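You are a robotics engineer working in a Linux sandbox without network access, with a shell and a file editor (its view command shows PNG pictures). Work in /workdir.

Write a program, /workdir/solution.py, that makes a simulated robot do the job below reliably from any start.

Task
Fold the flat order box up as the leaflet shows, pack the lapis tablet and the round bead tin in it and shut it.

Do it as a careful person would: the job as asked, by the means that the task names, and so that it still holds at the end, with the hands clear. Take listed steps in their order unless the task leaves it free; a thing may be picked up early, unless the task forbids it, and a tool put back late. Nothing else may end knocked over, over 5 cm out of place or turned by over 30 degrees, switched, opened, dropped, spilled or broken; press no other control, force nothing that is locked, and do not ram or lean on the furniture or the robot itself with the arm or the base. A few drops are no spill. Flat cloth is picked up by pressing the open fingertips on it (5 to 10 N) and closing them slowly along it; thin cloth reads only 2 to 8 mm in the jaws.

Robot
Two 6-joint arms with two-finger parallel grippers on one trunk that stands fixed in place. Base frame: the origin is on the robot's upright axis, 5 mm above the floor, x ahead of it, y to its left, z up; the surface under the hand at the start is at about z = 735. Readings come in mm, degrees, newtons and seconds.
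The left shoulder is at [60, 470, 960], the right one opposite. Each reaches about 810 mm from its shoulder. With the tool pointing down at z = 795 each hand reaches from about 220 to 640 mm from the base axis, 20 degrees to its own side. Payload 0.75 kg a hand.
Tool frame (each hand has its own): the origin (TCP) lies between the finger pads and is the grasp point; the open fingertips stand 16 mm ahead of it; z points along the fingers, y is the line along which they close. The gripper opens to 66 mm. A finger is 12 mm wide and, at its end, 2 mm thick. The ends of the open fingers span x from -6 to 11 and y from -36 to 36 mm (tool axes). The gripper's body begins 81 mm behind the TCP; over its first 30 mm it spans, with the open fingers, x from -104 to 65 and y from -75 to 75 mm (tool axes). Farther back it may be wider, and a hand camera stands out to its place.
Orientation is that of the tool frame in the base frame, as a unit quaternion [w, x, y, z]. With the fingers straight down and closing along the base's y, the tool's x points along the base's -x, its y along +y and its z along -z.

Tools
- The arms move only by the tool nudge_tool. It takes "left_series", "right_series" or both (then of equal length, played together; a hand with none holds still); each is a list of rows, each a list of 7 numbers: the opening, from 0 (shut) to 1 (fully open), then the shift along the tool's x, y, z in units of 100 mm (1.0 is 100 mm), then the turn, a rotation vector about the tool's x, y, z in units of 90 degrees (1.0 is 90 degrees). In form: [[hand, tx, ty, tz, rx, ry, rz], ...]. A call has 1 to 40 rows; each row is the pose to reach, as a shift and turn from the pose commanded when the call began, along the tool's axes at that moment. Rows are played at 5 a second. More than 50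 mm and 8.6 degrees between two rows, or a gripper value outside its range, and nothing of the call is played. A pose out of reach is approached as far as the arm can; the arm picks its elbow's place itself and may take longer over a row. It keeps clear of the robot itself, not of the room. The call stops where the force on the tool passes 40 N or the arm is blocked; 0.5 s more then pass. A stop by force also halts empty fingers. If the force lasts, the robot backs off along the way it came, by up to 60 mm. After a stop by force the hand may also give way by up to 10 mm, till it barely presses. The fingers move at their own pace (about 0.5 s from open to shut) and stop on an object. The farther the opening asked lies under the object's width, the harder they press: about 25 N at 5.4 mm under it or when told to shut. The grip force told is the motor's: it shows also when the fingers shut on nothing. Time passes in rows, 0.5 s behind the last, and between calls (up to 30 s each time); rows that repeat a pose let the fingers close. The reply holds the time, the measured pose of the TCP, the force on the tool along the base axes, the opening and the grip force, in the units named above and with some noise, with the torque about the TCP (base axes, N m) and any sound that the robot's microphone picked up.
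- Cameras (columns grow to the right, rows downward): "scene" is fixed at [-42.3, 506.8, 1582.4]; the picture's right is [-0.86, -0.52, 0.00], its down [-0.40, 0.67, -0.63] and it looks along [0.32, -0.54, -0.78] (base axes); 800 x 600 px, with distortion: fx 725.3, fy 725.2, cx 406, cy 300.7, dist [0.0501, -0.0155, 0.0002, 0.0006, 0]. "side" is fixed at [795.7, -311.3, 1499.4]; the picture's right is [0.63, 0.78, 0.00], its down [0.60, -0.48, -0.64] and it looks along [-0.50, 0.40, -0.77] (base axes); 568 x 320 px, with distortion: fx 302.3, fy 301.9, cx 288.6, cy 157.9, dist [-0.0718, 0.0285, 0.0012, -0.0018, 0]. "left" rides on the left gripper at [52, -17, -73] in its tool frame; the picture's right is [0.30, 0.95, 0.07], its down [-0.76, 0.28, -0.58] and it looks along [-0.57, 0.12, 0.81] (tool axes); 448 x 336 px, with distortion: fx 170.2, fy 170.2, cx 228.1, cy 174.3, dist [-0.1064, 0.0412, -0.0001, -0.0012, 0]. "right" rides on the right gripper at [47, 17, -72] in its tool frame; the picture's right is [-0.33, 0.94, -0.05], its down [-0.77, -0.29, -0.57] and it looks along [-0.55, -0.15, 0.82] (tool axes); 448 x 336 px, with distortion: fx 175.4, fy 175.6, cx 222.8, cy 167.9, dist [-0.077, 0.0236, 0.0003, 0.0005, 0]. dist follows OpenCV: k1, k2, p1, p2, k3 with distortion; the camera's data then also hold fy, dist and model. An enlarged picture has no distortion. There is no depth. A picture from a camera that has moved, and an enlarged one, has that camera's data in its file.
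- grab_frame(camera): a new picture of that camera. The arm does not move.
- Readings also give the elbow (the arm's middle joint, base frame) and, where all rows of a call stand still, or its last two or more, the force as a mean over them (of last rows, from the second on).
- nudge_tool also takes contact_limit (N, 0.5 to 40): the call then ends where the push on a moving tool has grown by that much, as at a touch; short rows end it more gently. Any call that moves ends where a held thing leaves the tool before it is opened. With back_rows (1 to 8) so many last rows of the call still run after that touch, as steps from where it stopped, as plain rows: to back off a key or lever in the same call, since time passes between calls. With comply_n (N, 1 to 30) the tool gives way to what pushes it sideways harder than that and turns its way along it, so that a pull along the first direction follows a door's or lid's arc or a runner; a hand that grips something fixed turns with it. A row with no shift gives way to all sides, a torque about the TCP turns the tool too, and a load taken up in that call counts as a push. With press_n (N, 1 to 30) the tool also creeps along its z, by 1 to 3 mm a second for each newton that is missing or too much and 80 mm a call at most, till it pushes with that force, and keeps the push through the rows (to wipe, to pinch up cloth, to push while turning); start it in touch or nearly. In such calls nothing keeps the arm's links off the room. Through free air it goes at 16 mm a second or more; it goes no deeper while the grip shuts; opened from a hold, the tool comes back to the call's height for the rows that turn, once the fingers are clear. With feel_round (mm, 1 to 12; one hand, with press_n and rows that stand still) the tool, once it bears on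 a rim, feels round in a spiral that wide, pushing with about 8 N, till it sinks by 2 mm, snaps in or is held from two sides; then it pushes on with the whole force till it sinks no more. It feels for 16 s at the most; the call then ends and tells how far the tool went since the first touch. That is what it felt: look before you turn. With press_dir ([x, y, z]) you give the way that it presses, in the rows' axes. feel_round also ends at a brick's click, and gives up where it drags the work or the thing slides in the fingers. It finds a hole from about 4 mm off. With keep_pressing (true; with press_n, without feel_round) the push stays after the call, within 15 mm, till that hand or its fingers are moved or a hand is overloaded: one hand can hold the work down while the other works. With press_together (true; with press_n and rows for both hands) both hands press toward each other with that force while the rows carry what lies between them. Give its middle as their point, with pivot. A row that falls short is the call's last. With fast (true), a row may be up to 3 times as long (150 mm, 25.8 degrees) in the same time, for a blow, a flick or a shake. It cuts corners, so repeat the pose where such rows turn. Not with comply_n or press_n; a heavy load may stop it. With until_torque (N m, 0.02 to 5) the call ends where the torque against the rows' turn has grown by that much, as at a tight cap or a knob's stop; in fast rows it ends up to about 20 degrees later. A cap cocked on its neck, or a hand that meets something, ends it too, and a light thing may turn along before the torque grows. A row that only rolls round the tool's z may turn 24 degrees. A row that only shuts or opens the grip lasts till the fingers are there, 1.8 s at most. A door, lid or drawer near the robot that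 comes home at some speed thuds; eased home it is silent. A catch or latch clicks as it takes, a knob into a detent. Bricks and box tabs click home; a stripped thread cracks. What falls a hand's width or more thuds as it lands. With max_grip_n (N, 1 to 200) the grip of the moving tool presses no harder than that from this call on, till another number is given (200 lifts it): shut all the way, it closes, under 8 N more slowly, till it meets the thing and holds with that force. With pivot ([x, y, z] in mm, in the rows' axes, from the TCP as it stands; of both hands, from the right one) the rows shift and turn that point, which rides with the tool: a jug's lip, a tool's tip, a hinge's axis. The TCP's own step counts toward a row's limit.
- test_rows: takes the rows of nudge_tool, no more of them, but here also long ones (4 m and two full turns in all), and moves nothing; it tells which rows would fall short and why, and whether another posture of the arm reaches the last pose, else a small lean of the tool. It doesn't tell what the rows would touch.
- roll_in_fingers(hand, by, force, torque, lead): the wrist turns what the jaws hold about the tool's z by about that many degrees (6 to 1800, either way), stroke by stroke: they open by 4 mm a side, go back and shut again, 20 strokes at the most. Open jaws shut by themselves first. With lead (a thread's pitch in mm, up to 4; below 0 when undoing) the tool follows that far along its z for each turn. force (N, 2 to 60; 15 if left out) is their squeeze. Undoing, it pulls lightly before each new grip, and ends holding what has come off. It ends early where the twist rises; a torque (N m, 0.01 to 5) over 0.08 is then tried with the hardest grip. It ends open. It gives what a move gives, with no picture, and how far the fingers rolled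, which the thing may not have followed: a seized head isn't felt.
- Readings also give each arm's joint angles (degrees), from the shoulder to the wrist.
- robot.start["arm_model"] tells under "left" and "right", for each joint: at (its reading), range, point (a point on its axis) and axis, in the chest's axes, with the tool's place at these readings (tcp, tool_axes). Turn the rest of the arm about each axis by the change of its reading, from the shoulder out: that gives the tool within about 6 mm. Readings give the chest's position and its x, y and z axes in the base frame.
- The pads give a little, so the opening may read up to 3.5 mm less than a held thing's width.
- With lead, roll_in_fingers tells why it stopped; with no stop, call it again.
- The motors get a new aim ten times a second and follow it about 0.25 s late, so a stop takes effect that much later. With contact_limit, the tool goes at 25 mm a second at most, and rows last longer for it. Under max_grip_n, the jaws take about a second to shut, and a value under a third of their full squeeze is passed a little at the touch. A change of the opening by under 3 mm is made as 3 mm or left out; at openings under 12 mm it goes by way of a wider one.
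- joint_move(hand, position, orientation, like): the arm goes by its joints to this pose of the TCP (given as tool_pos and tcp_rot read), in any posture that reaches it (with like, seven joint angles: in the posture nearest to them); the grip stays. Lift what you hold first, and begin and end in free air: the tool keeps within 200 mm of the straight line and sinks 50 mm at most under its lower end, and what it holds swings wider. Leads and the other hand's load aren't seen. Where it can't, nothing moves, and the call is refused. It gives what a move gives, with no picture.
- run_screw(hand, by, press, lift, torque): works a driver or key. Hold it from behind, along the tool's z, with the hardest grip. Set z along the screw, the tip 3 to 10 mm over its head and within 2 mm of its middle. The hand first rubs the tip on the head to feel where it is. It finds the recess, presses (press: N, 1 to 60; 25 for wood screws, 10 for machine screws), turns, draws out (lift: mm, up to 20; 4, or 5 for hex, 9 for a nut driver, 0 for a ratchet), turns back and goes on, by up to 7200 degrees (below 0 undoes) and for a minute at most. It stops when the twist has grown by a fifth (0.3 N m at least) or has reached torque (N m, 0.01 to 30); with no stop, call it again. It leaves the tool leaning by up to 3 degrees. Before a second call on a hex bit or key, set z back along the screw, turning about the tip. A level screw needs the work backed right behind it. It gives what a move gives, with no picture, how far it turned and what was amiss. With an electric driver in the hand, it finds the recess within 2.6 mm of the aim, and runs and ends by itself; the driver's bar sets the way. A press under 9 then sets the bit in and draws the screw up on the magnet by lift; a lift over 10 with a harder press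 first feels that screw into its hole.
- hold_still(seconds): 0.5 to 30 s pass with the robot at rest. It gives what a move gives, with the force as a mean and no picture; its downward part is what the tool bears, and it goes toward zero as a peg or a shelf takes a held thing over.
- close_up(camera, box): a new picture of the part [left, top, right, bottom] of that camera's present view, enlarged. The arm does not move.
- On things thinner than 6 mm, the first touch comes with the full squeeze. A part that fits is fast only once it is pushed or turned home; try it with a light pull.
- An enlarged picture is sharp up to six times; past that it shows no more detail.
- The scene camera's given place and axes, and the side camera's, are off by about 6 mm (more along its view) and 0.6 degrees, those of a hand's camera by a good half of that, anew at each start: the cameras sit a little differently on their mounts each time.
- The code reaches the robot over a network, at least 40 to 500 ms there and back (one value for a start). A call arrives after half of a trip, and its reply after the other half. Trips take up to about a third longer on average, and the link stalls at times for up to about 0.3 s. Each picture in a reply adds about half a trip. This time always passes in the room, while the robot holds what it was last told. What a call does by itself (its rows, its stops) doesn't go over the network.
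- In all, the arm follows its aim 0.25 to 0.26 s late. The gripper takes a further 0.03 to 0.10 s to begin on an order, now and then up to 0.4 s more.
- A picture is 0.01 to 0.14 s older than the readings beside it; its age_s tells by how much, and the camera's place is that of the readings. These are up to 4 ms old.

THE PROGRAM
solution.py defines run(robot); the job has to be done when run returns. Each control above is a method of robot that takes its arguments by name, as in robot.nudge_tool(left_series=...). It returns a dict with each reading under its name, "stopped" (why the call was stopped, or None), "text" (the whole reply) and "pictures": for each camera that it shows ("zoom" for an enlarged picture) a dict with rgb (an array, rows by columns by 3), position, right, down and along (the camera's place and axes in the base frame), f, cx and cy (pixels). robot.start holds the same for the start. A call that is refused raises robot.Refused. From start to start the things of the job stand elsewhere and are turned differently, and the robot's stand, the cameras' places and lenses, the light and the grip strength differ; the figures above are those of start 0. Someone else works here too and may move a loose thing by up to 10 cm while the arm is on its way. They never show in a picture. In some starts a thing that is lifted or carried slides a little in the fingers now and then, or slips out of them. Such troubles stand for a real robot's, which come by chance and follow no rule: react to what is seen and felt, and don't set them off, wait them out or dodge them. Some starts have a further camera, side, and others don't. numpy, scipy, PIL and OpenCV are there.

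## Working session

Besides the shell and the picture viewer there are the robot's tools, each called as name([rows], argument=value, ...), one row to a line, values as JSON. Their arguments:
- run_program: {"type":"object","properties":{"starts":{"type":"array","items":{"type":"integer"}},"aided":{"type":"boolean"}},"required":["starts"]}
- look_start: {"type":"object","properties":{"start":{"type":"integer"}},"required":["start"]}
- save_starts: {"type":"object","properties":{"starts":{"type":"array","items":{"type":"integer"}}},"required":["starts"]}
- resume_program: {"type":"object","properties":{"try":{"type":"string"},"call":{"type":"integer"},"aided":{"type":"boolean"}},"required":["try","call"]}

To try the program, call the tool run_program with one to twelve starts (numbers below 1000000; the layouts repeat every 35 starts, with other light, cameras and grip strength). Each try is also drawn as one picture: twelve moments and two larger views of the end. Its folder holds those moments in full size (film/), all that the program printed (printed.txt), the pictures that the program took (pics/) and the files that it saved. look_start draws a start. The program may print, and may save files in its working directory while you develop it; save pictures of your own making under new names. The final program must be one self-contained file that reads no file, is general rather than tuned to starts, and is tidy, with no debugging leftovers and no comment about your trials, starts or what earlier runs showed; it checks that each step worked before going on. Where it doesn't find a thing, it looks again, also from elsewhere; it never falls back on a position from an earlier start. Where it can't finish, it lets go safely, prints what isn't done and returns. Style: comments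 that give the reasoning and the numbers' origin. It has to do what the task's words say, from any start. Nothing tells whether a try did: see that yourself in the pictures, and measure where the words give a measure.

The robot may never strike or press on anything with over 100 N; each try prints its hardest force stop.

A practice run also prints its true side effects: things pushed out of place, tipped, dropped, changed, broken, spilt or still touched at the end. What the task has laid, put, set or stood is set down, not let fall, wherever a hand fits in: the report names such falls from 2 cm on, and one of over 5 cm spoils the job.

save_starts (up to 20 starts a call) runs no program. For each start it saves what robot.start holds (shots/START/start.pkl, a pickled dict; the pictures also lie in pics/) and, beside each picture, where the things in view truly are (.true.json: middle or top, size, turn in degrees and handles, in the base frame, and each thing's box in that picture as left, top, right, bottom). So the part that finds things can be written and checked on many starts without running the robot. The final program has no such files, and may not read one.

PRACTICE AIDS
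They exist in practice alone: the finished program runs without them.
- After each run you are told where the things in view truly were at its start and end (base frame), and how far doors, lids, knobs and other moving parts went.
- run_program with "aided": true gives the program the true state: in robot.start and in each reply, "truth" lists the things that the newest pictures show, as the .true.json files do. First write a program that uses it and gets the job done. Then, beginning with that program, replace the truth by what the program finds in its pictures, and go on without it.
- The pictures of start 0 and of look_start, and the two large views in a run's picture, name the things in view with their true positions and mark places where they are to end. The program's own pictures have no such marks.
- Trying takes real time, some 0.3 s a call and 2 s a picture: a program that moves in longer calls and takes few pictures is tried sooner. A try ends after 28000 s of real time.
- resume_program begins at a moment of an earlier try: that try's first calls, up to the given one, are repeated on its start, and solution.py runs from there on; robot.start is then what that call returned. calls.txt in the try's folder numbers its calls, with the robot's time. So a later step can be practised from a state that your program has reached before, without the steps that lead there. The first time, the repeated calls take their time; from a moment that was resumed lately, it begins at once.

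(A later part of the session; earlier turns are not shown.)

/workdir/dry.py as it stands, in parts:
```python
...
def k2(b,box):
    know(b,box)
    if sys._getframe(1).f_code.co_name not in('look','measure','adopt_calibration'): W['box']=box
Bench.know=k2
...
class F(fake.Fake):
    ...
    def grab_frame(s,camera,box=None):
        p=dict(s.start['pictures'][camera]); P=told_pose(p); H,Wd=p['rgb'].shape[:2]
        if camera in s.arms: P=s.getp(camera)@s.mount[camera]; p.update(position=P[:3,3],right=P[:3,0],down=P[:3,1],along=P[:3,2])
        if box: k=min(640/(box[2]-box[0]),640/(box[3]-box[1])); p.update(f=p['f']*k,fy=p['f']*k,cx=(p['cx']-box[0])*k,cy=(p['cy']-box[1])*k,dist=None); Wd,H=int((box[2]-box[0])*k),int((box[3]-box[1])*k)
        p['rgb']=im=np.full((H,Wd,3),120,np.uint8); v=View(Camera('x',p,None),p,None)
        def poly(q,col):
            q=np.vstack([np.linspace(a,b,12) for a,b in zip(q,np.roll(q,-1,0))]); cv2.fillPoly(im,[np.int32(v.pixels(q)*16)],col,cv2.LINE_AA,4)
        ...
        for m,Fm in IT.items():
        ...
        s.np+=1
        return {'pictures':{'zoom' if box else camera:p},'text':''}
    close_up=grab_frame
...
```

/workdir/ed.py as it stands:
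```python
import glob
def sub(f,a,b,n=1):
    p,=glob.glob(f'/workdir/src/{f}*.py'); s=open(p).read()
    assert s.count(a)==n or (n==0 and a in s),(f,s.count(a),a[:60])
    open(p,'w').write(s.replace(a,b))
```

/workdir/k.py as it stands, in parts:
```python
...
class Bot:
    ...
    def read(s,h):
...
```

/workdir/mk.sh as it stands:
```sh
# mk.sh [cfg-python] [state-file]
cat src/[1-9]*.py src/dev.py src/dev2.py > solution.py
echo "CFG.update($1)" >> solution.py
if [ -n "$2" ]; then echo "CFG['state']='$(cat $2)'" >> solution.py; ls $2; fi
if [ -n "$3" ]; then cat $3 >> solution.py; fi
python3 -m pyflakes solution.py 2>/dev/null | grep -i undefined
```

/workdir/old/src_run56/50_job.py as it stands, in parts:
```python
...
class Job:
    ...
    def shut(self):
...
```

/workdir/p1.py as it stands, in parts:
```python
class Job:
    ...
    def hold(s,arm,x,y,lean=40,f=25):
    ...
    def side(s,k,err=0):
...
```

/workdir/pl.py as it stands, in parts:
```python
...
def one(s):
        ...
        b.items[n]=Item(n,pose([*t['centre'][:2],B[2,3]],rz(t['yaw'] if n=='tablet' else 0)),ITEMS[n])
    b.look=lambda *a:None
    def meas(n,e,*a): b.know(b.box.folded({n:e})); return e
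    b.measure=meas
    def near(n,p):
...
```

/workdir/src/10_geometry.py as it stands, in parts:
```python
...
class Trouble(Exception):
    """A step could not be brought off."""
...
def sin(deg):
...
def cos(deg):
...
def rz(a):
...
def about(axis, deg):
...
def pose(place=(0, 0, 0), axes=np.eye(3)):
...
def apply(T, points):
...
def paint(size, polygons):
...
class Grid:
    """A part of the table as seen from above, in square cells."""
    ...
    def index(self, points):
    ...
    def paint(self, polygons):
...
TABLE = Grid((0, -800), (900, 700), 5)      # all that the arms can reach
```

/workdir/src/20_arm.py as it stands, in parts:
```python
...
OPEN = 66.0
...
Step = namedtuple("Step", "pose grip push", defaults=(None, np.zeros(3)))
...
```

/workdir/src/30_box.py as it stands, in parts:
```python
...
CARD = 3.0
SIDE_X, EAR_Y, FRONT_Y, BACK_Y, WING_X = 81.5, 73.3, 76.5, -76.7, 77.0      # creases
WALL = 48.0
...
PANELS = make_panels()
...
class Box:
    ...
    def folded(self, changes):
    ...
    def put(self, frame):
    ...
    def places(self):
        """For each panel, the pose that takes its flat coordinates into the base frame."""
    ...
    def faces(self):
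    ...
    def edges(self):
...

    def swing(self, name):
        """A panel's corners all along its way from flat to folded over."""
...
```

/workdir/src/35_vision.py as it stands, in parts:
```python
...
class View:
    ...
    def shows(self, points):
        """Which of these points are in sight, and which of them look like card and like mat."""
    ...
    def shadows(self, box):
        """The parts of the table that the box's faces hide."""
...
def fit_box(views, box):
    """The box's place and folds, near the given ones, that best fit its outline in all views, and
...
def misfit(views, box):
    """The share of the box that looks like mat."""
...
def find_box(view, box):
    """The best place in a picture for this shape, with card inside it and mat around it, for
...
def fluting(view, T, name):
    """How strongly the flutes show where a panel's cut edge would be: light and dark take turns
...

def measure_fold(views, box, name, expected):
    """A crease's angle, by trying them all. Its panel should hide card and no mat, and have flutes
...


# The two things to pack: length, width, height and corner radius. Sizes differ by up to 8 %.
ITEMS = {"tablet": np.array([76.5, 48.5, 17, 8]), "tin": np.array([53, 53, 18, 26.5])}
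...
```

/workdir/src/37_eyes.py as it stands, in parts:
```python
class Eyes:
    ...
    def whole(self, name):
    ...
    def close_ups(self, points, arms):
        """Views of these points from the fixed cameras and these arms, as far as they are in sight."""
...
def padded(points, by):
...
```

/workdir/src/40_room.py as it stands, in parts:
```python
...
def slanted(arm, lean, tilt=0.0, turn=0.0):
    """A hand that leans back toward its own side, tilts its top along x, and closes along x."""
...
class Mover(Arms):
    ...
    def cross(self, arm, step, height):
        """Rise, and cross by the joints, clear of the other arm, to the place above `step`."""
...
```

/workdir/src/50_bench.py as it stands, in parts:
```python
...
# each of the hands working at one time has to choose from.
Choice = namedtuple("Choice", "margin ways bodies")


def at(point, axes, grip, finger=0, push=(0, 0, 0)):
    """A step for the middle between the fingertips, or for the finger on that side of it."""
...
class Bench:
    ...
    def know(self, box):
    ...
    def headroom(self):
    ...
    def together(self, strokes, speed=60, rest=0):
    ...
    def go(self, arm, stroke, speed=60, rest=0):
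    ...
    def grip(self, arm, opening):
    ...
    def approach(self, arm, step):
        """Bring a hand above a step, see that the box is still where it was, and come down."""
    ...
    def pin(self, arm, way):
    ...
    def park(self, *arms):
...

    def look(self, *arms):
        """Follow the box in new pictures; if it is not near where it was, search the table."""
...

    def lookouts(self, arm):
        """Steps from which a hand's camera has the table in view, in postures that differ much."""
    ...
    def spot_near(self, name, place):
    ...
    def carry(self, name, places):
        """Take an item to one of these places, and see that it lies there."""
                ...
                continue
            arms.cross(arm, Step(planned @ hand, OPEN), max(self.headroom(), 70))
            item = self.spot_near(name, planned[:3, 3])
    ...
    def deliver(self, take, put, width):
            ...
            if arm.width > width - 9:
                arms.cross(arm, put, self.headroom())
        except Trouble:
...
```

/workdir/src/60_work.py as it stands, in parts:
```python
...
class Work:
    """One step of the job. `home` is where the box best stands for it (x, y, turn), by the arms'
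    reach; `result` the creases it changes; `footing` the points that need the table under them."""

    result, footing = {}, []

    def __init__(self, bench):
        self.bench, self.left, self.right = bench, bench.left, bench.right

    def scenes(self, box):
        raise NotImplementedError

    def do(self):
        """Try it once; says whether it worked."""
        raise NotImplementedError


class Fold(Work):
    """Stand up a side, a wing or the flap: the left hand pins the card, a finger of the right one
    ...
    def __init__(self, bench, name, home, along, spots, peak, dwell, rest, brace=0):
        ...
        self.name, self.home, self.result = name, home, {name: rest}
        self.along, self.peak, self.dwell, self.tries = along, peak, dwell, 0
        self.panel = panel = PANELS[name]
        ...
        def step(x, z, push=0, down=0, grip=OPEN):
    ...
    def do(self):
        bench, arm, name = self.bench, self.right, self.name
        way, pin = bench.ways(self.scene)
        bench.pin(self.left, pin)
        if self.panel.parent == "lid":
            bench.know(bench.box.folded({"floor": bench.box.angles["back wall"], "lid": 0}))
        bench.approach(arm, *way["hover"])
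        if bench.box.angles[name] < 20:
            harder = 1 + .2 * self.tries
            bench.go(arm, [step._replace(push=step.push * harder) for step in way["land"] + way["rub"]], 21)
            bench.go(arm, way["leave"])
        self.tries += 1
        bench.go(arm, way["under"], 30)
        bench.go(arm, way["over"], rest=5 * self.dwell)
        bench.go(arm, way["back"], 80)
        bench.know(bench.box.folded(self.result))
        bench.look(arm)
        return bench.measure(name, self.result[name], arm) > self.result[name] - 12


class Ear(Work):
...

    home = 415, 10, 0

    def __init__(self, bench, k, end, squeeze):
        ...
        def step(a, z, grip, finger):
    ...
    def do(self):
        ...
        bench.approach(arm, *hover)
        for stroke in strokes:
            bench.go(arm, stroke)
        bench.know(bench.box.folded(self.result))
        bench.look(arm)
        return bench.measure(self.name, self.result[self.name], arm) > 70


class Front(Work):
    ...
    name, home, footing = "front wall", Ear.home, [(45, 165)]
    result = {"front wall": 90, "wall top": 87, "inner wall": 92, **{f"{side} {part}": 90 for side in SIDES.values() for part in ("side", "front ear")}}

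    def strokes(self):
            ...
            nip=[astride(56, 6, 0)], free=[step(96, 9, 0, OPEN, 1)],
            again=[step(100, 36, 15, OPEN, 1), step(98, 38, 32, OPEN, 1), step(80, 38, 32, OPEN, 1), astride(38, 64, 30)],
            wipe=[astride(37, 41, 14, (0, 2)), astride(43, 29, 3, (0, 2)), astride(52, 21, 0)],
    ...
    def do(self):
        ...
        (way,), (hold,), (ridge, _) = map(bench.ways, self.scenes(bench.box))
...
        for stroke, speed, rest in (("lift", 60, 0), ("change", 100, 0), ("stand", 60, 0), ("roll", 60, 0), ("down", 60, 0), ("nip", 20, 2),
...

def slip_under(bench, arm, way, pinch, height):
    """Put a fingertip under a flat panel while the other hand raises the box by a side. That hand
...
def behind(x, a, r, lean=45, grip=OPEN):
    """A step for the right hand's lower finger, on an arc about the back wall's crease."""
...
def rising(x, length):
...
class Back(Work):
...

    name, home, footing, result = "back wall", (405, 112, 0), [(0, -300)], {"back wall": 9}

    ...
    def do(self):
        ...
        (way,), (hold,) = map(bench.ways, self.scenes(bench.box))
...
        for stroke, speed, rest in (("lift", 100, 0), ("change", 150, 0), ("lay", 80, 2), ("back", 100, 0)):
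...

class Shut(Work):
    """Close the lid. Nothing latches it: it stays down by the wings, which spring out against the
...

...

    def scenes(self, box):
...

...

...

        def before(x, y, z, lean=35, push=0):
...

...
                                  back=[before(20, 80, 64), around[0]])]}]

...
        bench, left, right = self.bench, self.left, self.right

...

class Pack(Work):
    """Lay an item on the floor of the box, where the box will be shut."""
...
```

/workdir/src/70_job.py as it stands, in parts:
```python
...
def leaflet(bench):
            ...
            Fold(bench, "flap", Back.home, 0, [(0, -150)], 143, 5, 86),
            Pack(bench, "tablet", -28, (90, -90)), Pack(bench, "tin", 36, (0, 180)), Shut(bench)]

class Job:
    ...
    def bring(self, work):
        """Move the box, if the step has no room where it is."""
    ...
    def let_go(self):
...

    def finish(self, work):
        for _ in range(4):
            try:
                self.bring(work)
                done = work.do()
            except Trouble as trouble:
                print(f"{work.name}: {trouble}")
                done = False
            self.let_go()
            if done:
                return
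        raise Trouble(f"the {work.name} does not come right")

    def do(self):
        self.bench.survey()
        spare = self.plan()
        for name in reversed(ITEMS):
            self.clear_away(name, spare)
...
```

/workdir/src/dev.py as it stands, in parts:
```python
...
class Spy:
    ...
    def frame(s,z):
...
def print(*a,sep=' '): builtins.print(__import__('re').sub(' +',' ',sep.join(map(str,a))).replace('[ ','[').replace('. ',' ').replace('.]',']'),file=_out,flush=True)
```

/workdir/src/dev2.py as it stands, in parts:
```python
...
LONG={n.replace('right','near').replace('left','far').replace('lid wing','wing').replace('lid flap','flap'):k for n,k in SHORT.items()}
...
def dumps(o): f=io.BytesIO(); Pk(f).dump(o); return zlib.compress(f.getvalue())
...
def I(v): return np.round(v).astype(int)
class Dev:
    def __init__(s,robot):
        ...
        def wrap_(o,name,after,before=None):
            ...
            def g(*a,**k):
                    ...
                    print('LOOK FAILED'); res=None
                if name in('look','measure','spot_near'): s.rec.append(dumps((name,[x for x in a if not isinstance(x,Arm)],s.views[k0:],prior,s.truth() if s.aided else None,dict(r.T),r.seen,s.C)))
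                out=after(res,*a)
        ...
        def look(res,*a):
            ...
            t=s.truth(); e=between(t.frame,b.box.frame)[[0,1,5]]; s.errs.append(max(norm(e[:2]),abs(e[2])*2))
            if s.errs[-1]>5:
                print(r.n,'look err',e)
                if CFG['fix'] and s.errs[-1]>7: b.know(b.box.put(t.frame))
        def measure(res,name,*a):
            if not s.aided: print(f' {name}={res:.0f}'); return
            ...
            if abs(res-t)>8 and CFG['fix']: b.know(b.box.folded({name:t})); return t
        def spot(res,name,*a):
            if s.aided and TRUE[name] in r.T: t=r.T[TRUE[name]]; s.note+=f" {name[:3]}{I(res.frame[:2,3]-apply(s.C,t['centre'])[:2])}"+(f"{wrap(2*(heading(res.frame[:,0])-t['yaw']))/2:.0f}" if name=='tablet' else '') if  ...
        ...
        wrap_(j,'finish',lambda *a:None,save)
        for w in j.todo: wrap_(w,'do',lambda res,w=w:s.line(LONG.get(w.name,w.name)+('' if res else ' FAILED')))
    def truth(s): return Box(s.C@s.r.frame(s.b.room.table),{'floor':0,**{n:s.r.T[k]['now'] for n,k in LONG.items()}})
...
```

View /workdir/tmp/m.jpg

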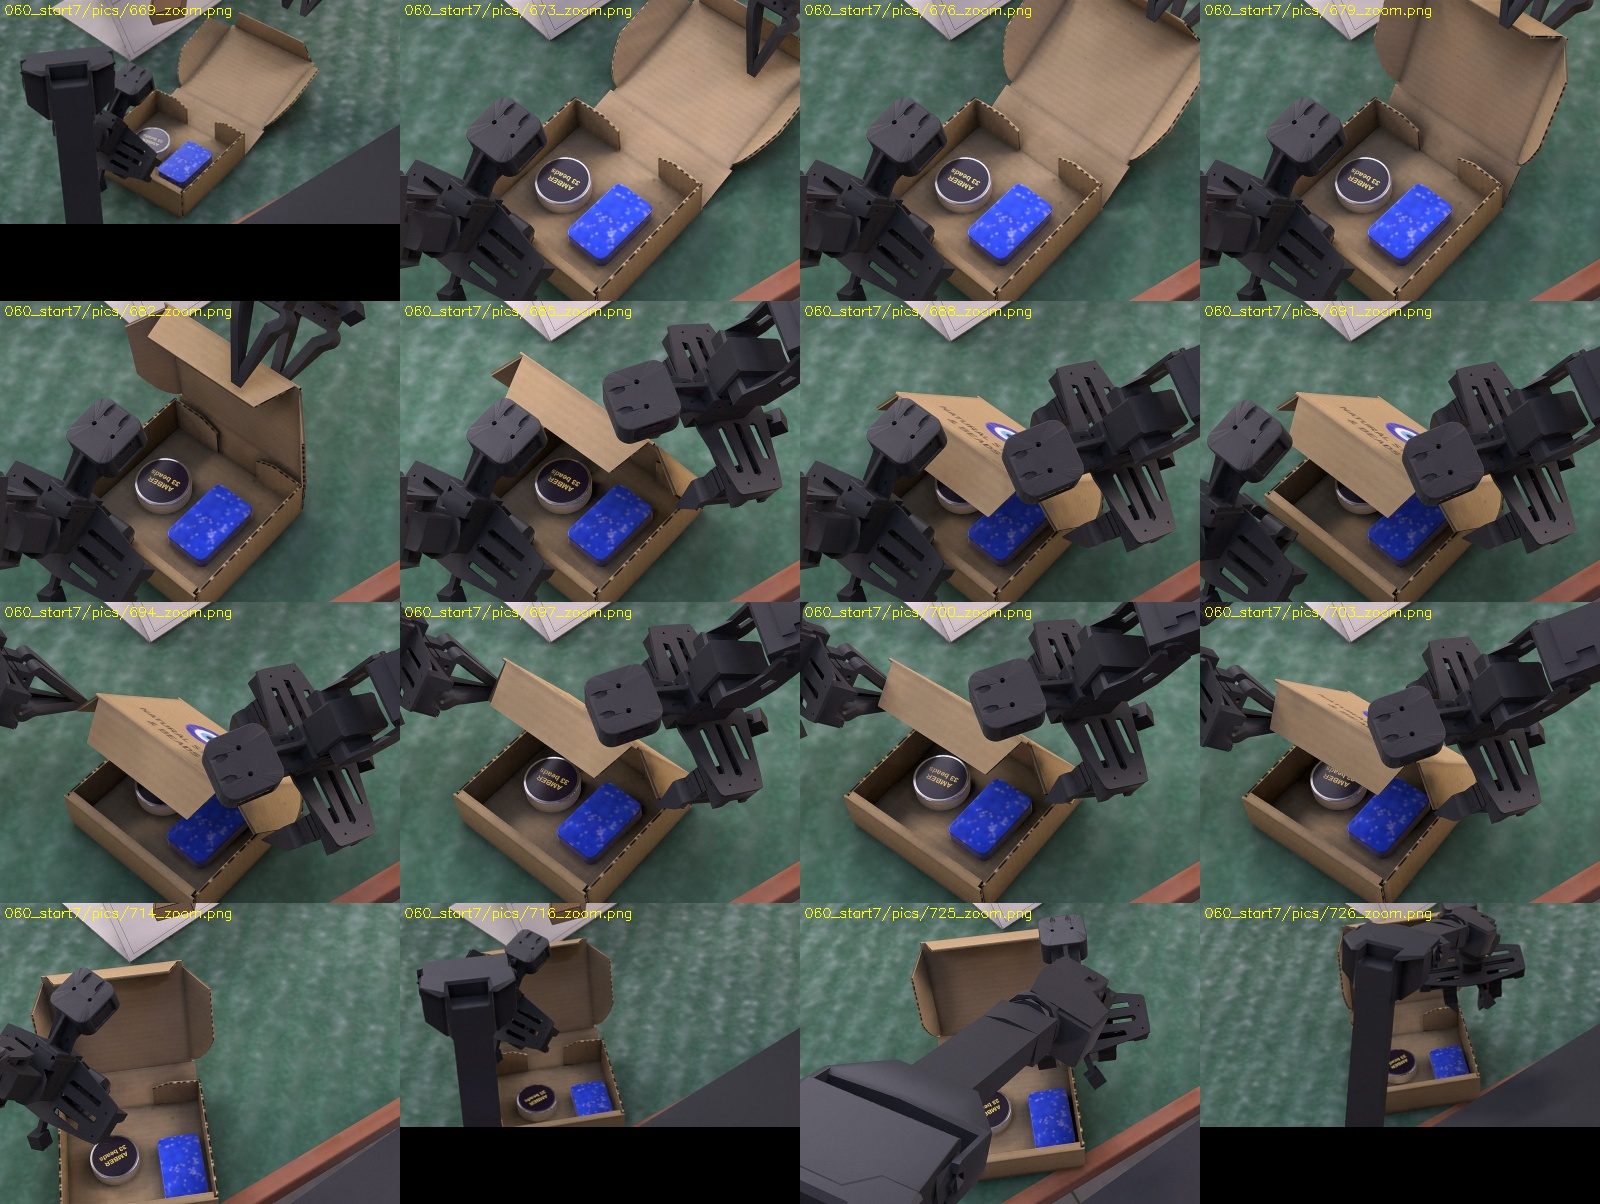

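```bash
cd /workdir && export OMP_NUM_THREADS=1 OPENBLAS_NUM_THREADS=1 && python3 - <<'E'
from ed import *
s=open('src/60_work.py').read()
a=s.index('class Shut'); b=s.index('class Pack')
s=s[:a]+'''class Shut(Work):
    """Close the lid. Nothing latches it: it stays down by the wings, which spring out against the
    sides. So both hands squeeze them in while they pass the sides' edges, at about 40 degrees."""

    name, home = "lid", (400, 115, 15)

    def scenes(self, box):
        def on_lid(a, x, depth, along=97):
            return [x, BACK_Y + along * sin(a) + depth * cos(a), WALL + CARD / 2 + along * cos(a) - depth * sin(a)]

        def astride(a, wing, out=0, along=97):
            """One fingertip on the lid, the other on the near wing's face, 29 mm from its crease."""
            x, depth = WING_X + 29 * cos(wing) + 1.5 * sin(wing), 29 * sin(wing) - 1.5 * cos(wing)
            axes = about([0, sin(a), cos(a)], -np.degrees(np.arcsin((depth + 2) / OPEN)))
            return at(on_lid(a, -x - out, depth, along), axes @ slanted(self.right, max(20, 45 - a)), OPEN, 1)

        def on_wing(a, x):
            return at(on_lid(a, x, 31), about([0, 1, -1], 28) @ slanted(self.left, 45), 0)

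        def before(x, y, z, lean=35, push=0):
            return at([x, y, z], slanted(self.left, lean), 0, 0, -push * Z)

        around = [before(20, 100, 70, 40), before(118, 90, 80, 45)]
        return [{self.right: [dict(hover=[behind(-55, 2, 205)], under=[behind(-55, 2, 178)], lift=rising(-55, 191),
                                   lean=[astride(3, 0, 24, 112), astride(20, 15), astride(42, 15)],
                                   ready=[astride(29, 15)], squeeze=[astride(29, wing) for wing in (50, 70, 85, 97)],
                                   enter=[astride(a, 97) for a in (41, 53)], free=[astride(53, 97, 15), astride(53, 10)],
                                   poise=[astride(66, 45)], tuck=[astride(a, 45) for a in (76, 81)],
                                   press=[astride(90, 45)], back=[astride(a, 45) for a in (80, 60)])]},
                {self.left: [dict(hover=[before(0, 73, 63)], press=[before(0, 73, 54), before(0, 73, 54, push=25)],
                                  change=[before(0, 73, 54), *around, on_wing(42, 120)],
                                  ready=[on_wing(29, 120)], squeeze=[on_wing(29, x) for x in (107, 94, 84, 77)],
                                  enter=[on_wing(a, 77) for a in (41, 53)], free=[on_wing(53, 92), on_wing(53, 125)],
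                                  away=around[::-1], horn=[before(20, 74, 64), before(20, 64, 57)],
                                  back=[before(20, 80, 64), around[0]])]}]

    def squeeze(self, push, guide):
        """Bring the lid down to where the sides hold the wings; says whether both went in."""
        bench, left, right = self.bench, self.left, self.right

        def both(stroke, *forces):
            bench.together({arm: [step._replace(push=-arm.side * force * X) for step, force in zip(way[stroke][-len(forces):], forces)]
                            for arm, way in ((left, guide), (right, push))}, 35)

        force = 18
        both("ready", 0)
        both("squeeze", 2, 8, 14, force)
        for _ in range(3):
            wide = bench.box.frame[:3, 0] @ (left.tip - left.goal - right.tip + right.goal)[:3, 3]
            if wide > 3:
                force = min(force + wide / 2, 30)
                both("squeeze", force)
        both("enter", force, force)
        both("free", 0, 0)
        bench.know(bench.box.folded({"back wall": 87, "lid": 56, "near wing": 88, "far wing": 88}))
        return bench.sort_out({"near wing": (40, 88), "far wing": (40, 88)}, left, right) == [88, 88]

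    def do(self):
        bench, left, right = self.bench, self.left, self.right
        (push,), (guide,) = map(bench.ways, self.scenes(bench.box))
        if bench.box.angles["lid"] < 62:
            bench.pin(left, guide)
            bench.approach(right, *push["hover"])
            for stroke, speed in (("under", 40), ("lift", 90), ("lean", 85)):
                bench.go(right, push[stroke], speed)
            bench.go(left, guide["change"], 100)
            if not any(self.squeeze(push, guide) for _ in range(4)):
                raise Trouble("the wings do not go in")
            bench.go(left, guide["away"], 90)
        else:
            bench.approach(right, push["back"][-1])
            bench.approach(left, guide["away"][-1])
        bench.go(right, push["poise"], 40)
        bench.go(left, guide["horn"])
        bench.go(right, push["tuck"], 40)
        bench.go(left, guide["back"])
        bench.go(right, push["press"], 30, 25)
        bench.go(right, push["back"])
        bench.know(bench.box.folded({"back wall": 90, "lid": 90, "flap": 90}))

    def check(self):
        back, lid = self.bench.sort_out({"back wall": range(6, 91, 7), "lid": range(0, 91, 5)}, self.left, self.right)
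        return back > 80 and back + lid > 170


'''+s[b:]
open('src/60_work.py','w').write(s)
E
python3 rec.py 058_start7 619 636 4 400 1
```

```text
(no output)
```

View /workdir/tmp/m.jpg

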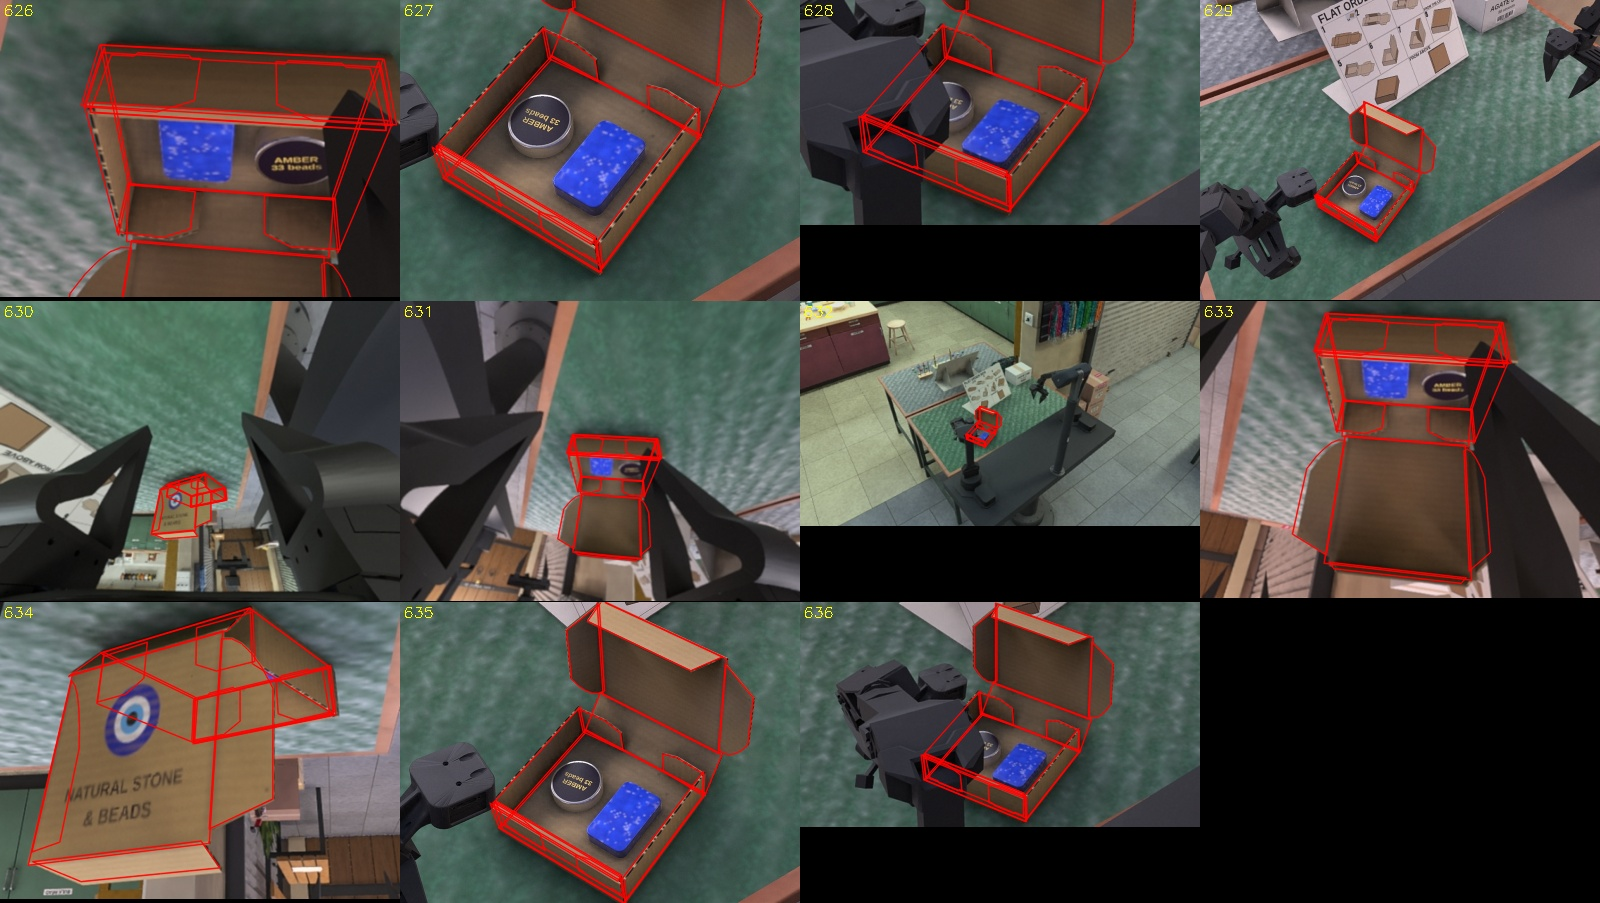

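```bash
cd /workdir && export OMP_NUM_THREADS=1 OPENBLAS_NUM_THREADS=1 && python3 - <<'E'
from ed import *
def cut(f,a,b,new):
    import glob
    p,=glob.glob(f'src/{f}*.py'); s=open(p).read(); i=s.index(a); j=s.index(b,i); open(p,'w').write(s[:i]+new+s[j:])
open('ed.py','a').write('''def cut(f,a,b,new):
    p,=glob.glob(f'/workdir/src/{f}*.py'); s=open(p).read(); i=s.index(a); j=s.index(b,i) if b else len(s); open(p,'w').write(s[:i]+new+s[j:])
''')
s=open('src/30_box.py').read(); i=s.index('    def swing(self')
open('src/30_box.py','w').write(s[:i]+'''    def variants(self, folds):
        """The box with each choice from {crease: angles}."""
        return [self.folded(dict(zip(folds, angles))) for angles in product(*folds.values())]

    def moving(self, folds):
        """The corners that these choices move, in all their places."""
        corners = np.array([np.vstack(box.faces()) for box in self.variants(folds)])
        return corners[:, np.ptp(corners, axis=0).max(1) > 1].reshape(-1, 3)


''')
cut('35','def measure_fold','# The two things','''def likeness(views, boxes, near):
    """For each box, the mm² of this grid where it would hide card, less twice those of mat."""
    scores = np.zeros(len(boxes))
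    for view in views:
        _, card, mat = np.float32(view.shows(near.at(boxes[0].frame[2, 3])))
        scores += [(card - 2 * mat)[near.paint(view.shadows(box))].sum() for box in boxes]
    return scores * near.cell ** 2


def fit_folds(views, box, folds):
    """The best choice from {crease: angles}. A panel should hide card and no mat, and have flutes
    at its edge; where neither tells, the angle nearest to the expected one wins."""
    boxes, corners = box.variants(folds), box.moving(folds)
    border = 20 + np.ptp(corners[:, 2])
    # Scaled so that a strip of 1 mm along an edge, flutes of 0.01 and 10 degrees weigh the same.
    width = max(np.ptp(PANELS[name].outline @ PANELS[name].out[1::-1]) for name in folds)
    scores = likeness(views, boxes, Grid(corners.min(0) - border, corners.max(0) + border, 1.5)) / (2 * width)
    for (i, variant), name in product(enumerate(boxes), folds):
        scores[i] -= abs(variant.angles[name] - box.angles[name]) / 10
        if name.endswith(("side", "ear", "wing")):
            scores[i] += sum(100 * max(0, fluting(view, variant.places()[name], name) - .04) for view in views)
    return boxes[scores.argmax()]


def recognise(views, box, folds):
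    """The box near where it is expected. Where the arms hide most of it, it is taken to be there."""
    for _ in range(1 + bool(folds)):
        shaped = fit_folds(views, box, folds) if folds else box
        fitted, doubt = fit_box(views, shaped)
        if doubt > 3:
            return shaped
        box = box.put(fitted.frame)
    return fitted


''')
cut('50','    def look(self','    def lookouts','''    def look(self, *arms, folds=()):
        """Follow the box in new pictures, with a choice of {crease: angles} for folds that are in
        doubt. If it is not near where it was, search the table."""
        shapes = self.box.variants({name: (min(folds[name]), max(folds[name])) for name in folds})
        views = self.eyes.close_ups(padded(np.vstack([box.edges() for box in shapes + [self.box]]), 30), arms)
        box = recognise(views, self.box, folds)
        if misfit(views, box) > .02:
            views = [self.eyes.whole(name) for name in self.eyes.cameras]
            found = sorted((found for view in views for found in find_box(view, self.box)), key=lambda found: -found[0])
            boxes = [recognise(views, guess, folds) for _, guess in found[:3]] + [box]
            box = boxes[likeness(views, boxes, TABLE).argmax()]
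            if misfit(views, box) > .06:
                raise Trouble("the box is not to be seen")
        self.know(box)

    def measure(self, folds, *arms):
        """See which of these angles the creases have, enlarged."""
        views = self.eyes.close_ups(padded(self.box.moving(folds), 20), arms)
        self.know(fit_folds(views, self.box, folds))
        return [self.box.angles[name] for name in folds]

    def expect(self, angles):
        self.know(self.box.folded(angles))

''')
sub('50','max(self.headroom(), 70))','CARRY_HEIGHT)')
sub('50','arms.cross(arm, put, self.headroom())','arms.cross(arm, put, CARRY_HEIGHT)')
sub('50','Choice = namedtuple("Choice", "margin ways bodies")\n','Choice = namedtuple("Choice", "margin ways bodies")\nCARRY_HEIGHT = WALL + 18\n')
# work
sub('60','''        """Try it once; says whether it worked."""
        raise NotImplementedError
''','''        raise NotImplementedError

    def check(self, *arms):
        """Look, also with these arms' cameras, whether the step is done."""
        self.bench.look(*arms, folds={self.name: range(0, 111, 10)})
        angle, = self.bench.measure({self.name: np.arange(-3, 120, 1.5)}, *arms)
        return angle > self.result[self.name] - self.short
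''')
sub('60','''reach; `result` the creases it changes; `footing` the points that need the table under them."""

    result, footing = {}, []
''','''reach; `result` the creases it changes, which may fall `short` by so many degrees; `footing`
    the points that need the table under them."""

    result, short, footing = {}, 8, []
''')
sub('60','''        self.bench, self.left, self.right = bench, bench.left, bench.right
''','''        self.bench, self.left, self.right = bench, bench.left, bench.right
        self.arm, self.tries = self.right, 0
''')
sub('60','self.along, self.peak, self.dwell, self.tries = along, peak, dwell, 0','self.along, self.peak, self.dwell = along, peak, dwell')
sub('60','        self.tries += 1\n','')
sub('60','harder = 1 + .2 * self.tries','harder = 1 + .15 * min(self.tries, 2)')
sub('60','bench.know(bench.box.folded({"floor": bench.box.angles["back wall"], "lid": 0}))','bench.expect({"floor": bench.box.angles["back wall"], "lid": 0})')
sub('60','''        bench.go(arm, way["under"], 30)
        bench.go(arm, way["over"], rest=5 * self.dwell)
        bench.go(arm, way["back"], 80)
        bench.know(bench.box.folded(self.result))
        bench.look(arm)
        return bench.measure(name, self.result[name], arm) > self.result[name] - 12
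''','''        bench.expect(self.result)
        bench.go(arm, way["under"], 30)
        bench.go(arm, harder(way["over"]), rest=5 * self.dwell)
        bench.go(arm, way["back"], 80)
''')
sub('60','''            harder = 1 + .15 * min(self.tries, 2)
            bench.go(arm, [step._replace(push=step.push * harder) for step in way["land"] + way["rub"]], 21)''','''            bench.go(arm, harder(way["land"] + way["rub"]), 21)''')
sub('60','''        bench, arm, name = self.bench, self.right, self.name
''','''        def harder(stroke):
            return [step._replace(push=step.push * (1 + .15 * min(self.tries, 2))) for step in stroke]

        bench, arm, name = self.bench, self.arm, self.name
''')
sub('60','''        for stroke in strokes:
            bench.go(arm, stroke)
        bench.know(bench.box.folded(self.result))
        bench.look(arm)
        return bench.measure(self.name, self.result[self.name], arm) > 70
''','''        bench.expect(self.result)
        for stroke in strokes:
            bench.go(arm, stroke)
''')
sub('60','    home = 415, 10, 0\n','    home, short = (415, 10, 0), 17\n')
cut('60','        slip_under(bench, left, way, *hold["hover"], 20)','def slip_under','''        strokes = [("lift", 60, 0), ("change", 100, 0), ("stand", 60, 0), ("roll", 60, 0), ("down", 60, 0), ("nip", 20, 2),
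                   ("free", 60, 2), ("rise", 80, 0), ("again", 80, 0), ("wipe", 50, 0), ("pinch", 15, 2)]
        angles = bench.box.angles
        if angles["front wall"] < 20:
            slip_under(bench, left, way, *hold["hover"], 20)
        else:
            hold_down(bench, right, *hold["hover"])
            rolled = angles["wall top"] + angles["inner wall"] > 70
            bench.approach(left, way["beyond" if rolled else "change"][-1])
            strokes = strokes[-3 if rolled else 2:]
        bench.expect({"front wall": 60})
        for stroke, speed, rest in strokes:
            bench.go(left, way[stroke], speed, rest)
        bench.grip(right, 30)
        bench.expect(self.result)
        bench.approach(right, *ridge["hover"])
        bench.go(right, ridge["press"], 50)
        for force in (25, 40, 50, 50, 55):
            bench.go(right, [ridge["press"][-1]._replace(push=-force * Z)], 40, 5)
            if bench.arms.clicks:
                break
        bench.go(right, ridge["press"][::-1] + ridge["hover"])
        bench.park(right)
        bench.go(left, way["back"], rest=3)
        bench.park(left)

    def check(self, *arms):
        self.bench.look(*arms, folds={"front wall": range(0, 101, 10), "wall top": (0, 30, 55, 80), "inner wall": (0, 35, 70, 100)})
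        return self.bench.arms.clicks and self.bench.box.angles["front wall"] > 75


def hold_down(bench, arm, pinch):
    """Hold the box by a side."""
    bench.approach(arm, pinch)
    bench.grip(arm, 0)
    bench.go(arm, [Step(pinch.pose, 0, -30 * Z)])


''')
sub('60','"wall top": 87, "inner wall": 92','"wall top": 80, "inner wall": 100')
sub('60','''            again=[step(100, 36, 15, OPEN, 1), step(98, 38, 32, OPEN, 1), step(80''','''            rise=[step(100, 36, 15, OPEN, 1), step(98, 38, 32, OPEN, 1)], beyond=[step(122, 26, 48, OPEN, 1)],
            again=[step(80''')
cut('60','        slip_under(bench, arm, way, *hold["hover"], 38)','class Shut','''        if bench.box.angles[self.name] < 20:
            slip_under(bench, arm, way, *hold["hover"], 38)
            bench.expect({self.name: 50})
            bench.go(arm, way["lift"], 100)
            bench.go(arm, way["change"], 150)
        else:
            hold_down(bench, self.left, *hold["hover"])
            bench.approach(arm, way["change"][-1])
        bench.go(arm, way["lay"], 80, 2)
        bench.go(arm, way["back"], 100)
        bench.grip(self.left, 30)
        bench.expect(self.result)

    def check(self, *arms):
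        return super().check(*arms) and self.bench.box.angles[self.name] < 20


''')
sub('60','''name, home, footing, result = "back wall", (405, 112, 0), [(0, -300)], {"back wall": 9}''','''name, home, footing = "back wall", (405, 112, 0), [(0, -300)]
    result, short = {"back wall": 9}, 6.5''')
sub('60','''        bench.know(bench.box.folded({"back wall": 87, "lid": 56, "near wing": 88, "far wing": 88}))
        return bench.sort_out(''','''        bench.expect({"back wall": 87, "lid": 56, "near wing": 88, "far wing": 88})
        return bench.measure(''')
sub('60','''            for stroke, speed in (("under", 40), ("lift", 90), ("lean", 85)):''','''            bench.expect({"back wall": 55, "lid": 30})
            for stroke, speed in (("under", 40), ("lift", 90), ("lean", 85)):''')
cut('60','        bench.know(bench.box.folded({"back wall": 90, "lid": 90, "flap": 90}))',None,'''        bench.expect({"back wall": 90, "lid": 90, "flap": 90})
        bench.park(left, right)

    def check(self, *arms):
        self.bench.look(self.left, self.right, folds={"back wall": range(10, 91, 10), "lid": range(0, 91, 6)})
        back, lid = (self.bench.box.angles[name] for name in ("back wall", "lid"))
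        return back > 83 and back + lid > 174


class Pack(Work):
    """Lay the items side by side on the floor of the box, where the box will be shut. They are
    turned so that the fingers have room between the walls."""

    name, home = "packing", Shut.home
    seats = {"tablet": (-28, 90), "tin": (36, 0)}

    def scenes(self, box):
        return Shut(self.bench).scenes(box)

    def packed(self, name):
        item = self.bench.items[name]
        return item and (abs(apply(inv(self.bench.box.frame), item.frame[:3, 3])) < 60).all()

    def do(self):
        bench = self.bench
        for name, (x, turn) in self.seats.items():
            if not self.packed(name):
                bench.look(self.left)
                bench.carry(name, [bench.box.frame @ pose([x, -5, CARD], rz(turn + by)) for by in (0, 180)])

    def check(self, *arms):
        for item in filter(None, self.bench.items.values()):
            self.bench.spot_near(item.name, item.frame[:3, 3])
        return all(map(self.packed, ITEMS))


''')
sub('70','Pack(bench, "tablet", -28, (90, -90)), Pack(bench, "tin", 36, (0, 180)), Shut','Pack(bench), Shut')
cut('70','    def finish(self','    def do(self','''    def finish(self, work):
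        """Try a step until it is seen to be done."""
        for work.tries in range(5):
            try:
                self.bring(work)
                work.do()
                done = work.check(work.arm)
                self.let_go()
            except Trouble as trouble:
                print(f"{work.name}: {trouble}")
                self.let_go()
                done = work.check(*self.bench.arms.both)
            if done:
                return
        raise Trouble(f"the {work.name} does not come right")

''')
s=open('src/dev2.py').read()
i=s.index("        def measure(res"); j=s.index("        def spot(")
s=s[:i]+'''        def measure(res,folds,*a):
            if not s.aided: s.note+=f' m{I(res)}'; return
            t=[s.truth().angles[n] for n in folds]; s.note+=''.join(f' m{x:.0f}/{y:.0f}' for x,y in zip(res,t)); near=[min(folds[n],key=lambda a:abs(a-y)) for n,y in zip(folds,t)]
            if abs(np.subtract(res,near)).max()>8 and CFG['fix']: b.expect(dict(zip(folds,near))); s.note+='!!'; return near
'''+s[j:]
s=s.replace("s.rec.append(dumps((name,[x for x in a if not isinstance(x,Arm)],","s.rec.append(dumps((name,[x for x in a if not isinstance(x,Arm)]+list(k.values()),")
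s=s.replace("wrap_(w,'do',lambda res,w=w:","wrap_(w,'check',lambda res,*a,w=w:")
s=s.replace("""            if s.errs[-1]>5:
                print(r.n,'look err',e)
                if CFG['fix'] and s.errs[-1]>7: b.know(b.box.put(t.frame))""","""            bad={n:a for n,a in t.angles.items() if abs(a-b.box.angles[n])>22}
            if s.errs[-1]>5 or bad:
                print(r.n,'look err',e,*[f'{LONG[n]}{b.box.angles[n]:.0f}/{a:.0f}' for n,a in bad.items()])
                if CFG['fix'] and (s.errs[-1]>7 or bad): b.know(b.box.put(t.frame).folded(bad))""")
open('src/dev2.py','w').write(s)
s=open('dry.py').read().replace("    if sys._getframe(1).f_code.co_name not in","    if sys._getframe(1).f_code.co_name not in"); open('dry.py','w').write(s)
s=open('pl.py').read().replace("b.look=lambda *a:None","b.look=lambda *a,**k:None").replace("def meas(n,e,*a): b.know(b.box.folded({n:e})); return e","def meas(f,*a): b.arms.clicks=1; return [b.box.angles[n] for n in f]"); open('pl.py','w').write(s)
E
sed -i "s/return {'pictures':{'zoom' if box else camera:p},'text':''}/s.r['text']='stops so click' if W['box'].angles['inner wall']>50 else ''\n        return {'pictures':{'zoom' if box else camera:p},'text':''}/" dry.py
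bash mk.sh; time python3 dry.py 7
```

```text
pictures 57
40 survey: True2f0f23234101110002  | 93 Ls FAILED:  | 112 Ls FAILED:  | 131 Ls FAILED:  | 150 Ls FAILED:  | 154 TROUBLE the far side does not come right:  | end 0 s cpu 27 | Traceback (most recent call last):
  File "<stdin>", line 207, in <module>
  File "<stdin>", line 4, in cut
TypeError: index() argument 1 must be str, not None

real	0m28.436s
user	0m27.044s
sys	0m0.396s
```

```bash
cd /workdir && ls && wc -l src/*.py && cat ed.py && cat mk.sh
```

```text
an.py
an2.py
c1.py
cal1.py
cal2.py
cal7.py
cal_start7.py
chk.sh
col.py
col2.py
col3.py
d.py
d_all.py
dry.py
e1.py
e2.py
e3.py
e4.py
e5.py
e6.py
e7.py
e8.py
ed.py
fake.py
fl.py
gap.py
geo.py
joints.pkl
k.py
kin0.py
kin1.py
last.sh
lg.py
lib0.py
log.pkl
mk.sh
mkcal.py
mont.py
old
out.txt
p1.py
p2.py
pics
pl.py
rec.pkl
rec.py
rect.py
runs
sag.py
sag2.py
shots
solution.py
src
st_back_wall_384.b64
st_far_back_ear_183.b64
st_far_front_ear_254.b64
st_far_side_76.b64
st_far_side_84.b64
st_far_wing_411.b64
st_flap_478.b64
st_front_wall_281.b64
st_lid_549.b64
st_near_back_ear_152.b64
st_near_front_ear_214.b64
st_near_side_124.b64
st_near_wing_438.b64
st_tablet_505.b64
st_tin_528.b64
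start0
stiff.py
t1.py
t2.py
t3.py
tf1.py
tf2.py
tf3.py
tmp
top.py
top2.py
top3.py
tv1.py
w1.py
why.py
wp.py
   144 src/10_geometry.py
    35 src/15_hand.py
   248 src/20_arm.py
   120 src/30_box.py
   332 src/35_vision.py
   114 src/37_eyes.py
   116 src/40_room.py
   357 src/50_bench.py
   374 src/60_work.py
   137 src/70_job.py
    41 src/dev.py
    92 src/dev2.py
    25 src/devhand.py
  2135 total
import glob
def sub(f,a,b,n=1):
    p,=glob.glob(f'/workdir/src/{f}*.py'); s=open(p).read()
    assert s.count(a)==n or (n==0 and a in s),(f,s.count(a),a[:60])
    open(p,'w').write(s.replace(a,b))
def cut(f,a,b,new):
    p,=glob.glob(f'/workdir/src/{f}*.py'); s=open(p).read(); i=s.index(a); j=s.index(b,i) if b else len(s); open(p,'w').write(s[:i]+new+s[j:])
# mk.sh [cfg-python] [state-file]
cat src/[1-9]*.py src/dev.py src/dev2.py > solution.py
echo "CFG.update($1)" >> solution.py
if [ -n "$2" ]; then echo "CFG['state']='$(cat $2)'" >> solution.py; ls $2; fi
if [ -n "$3" ]; then cat $3 >> solution.py; fi
python3 -m pyflakes solution.py 2>/dev/null | grep -i undefined
```

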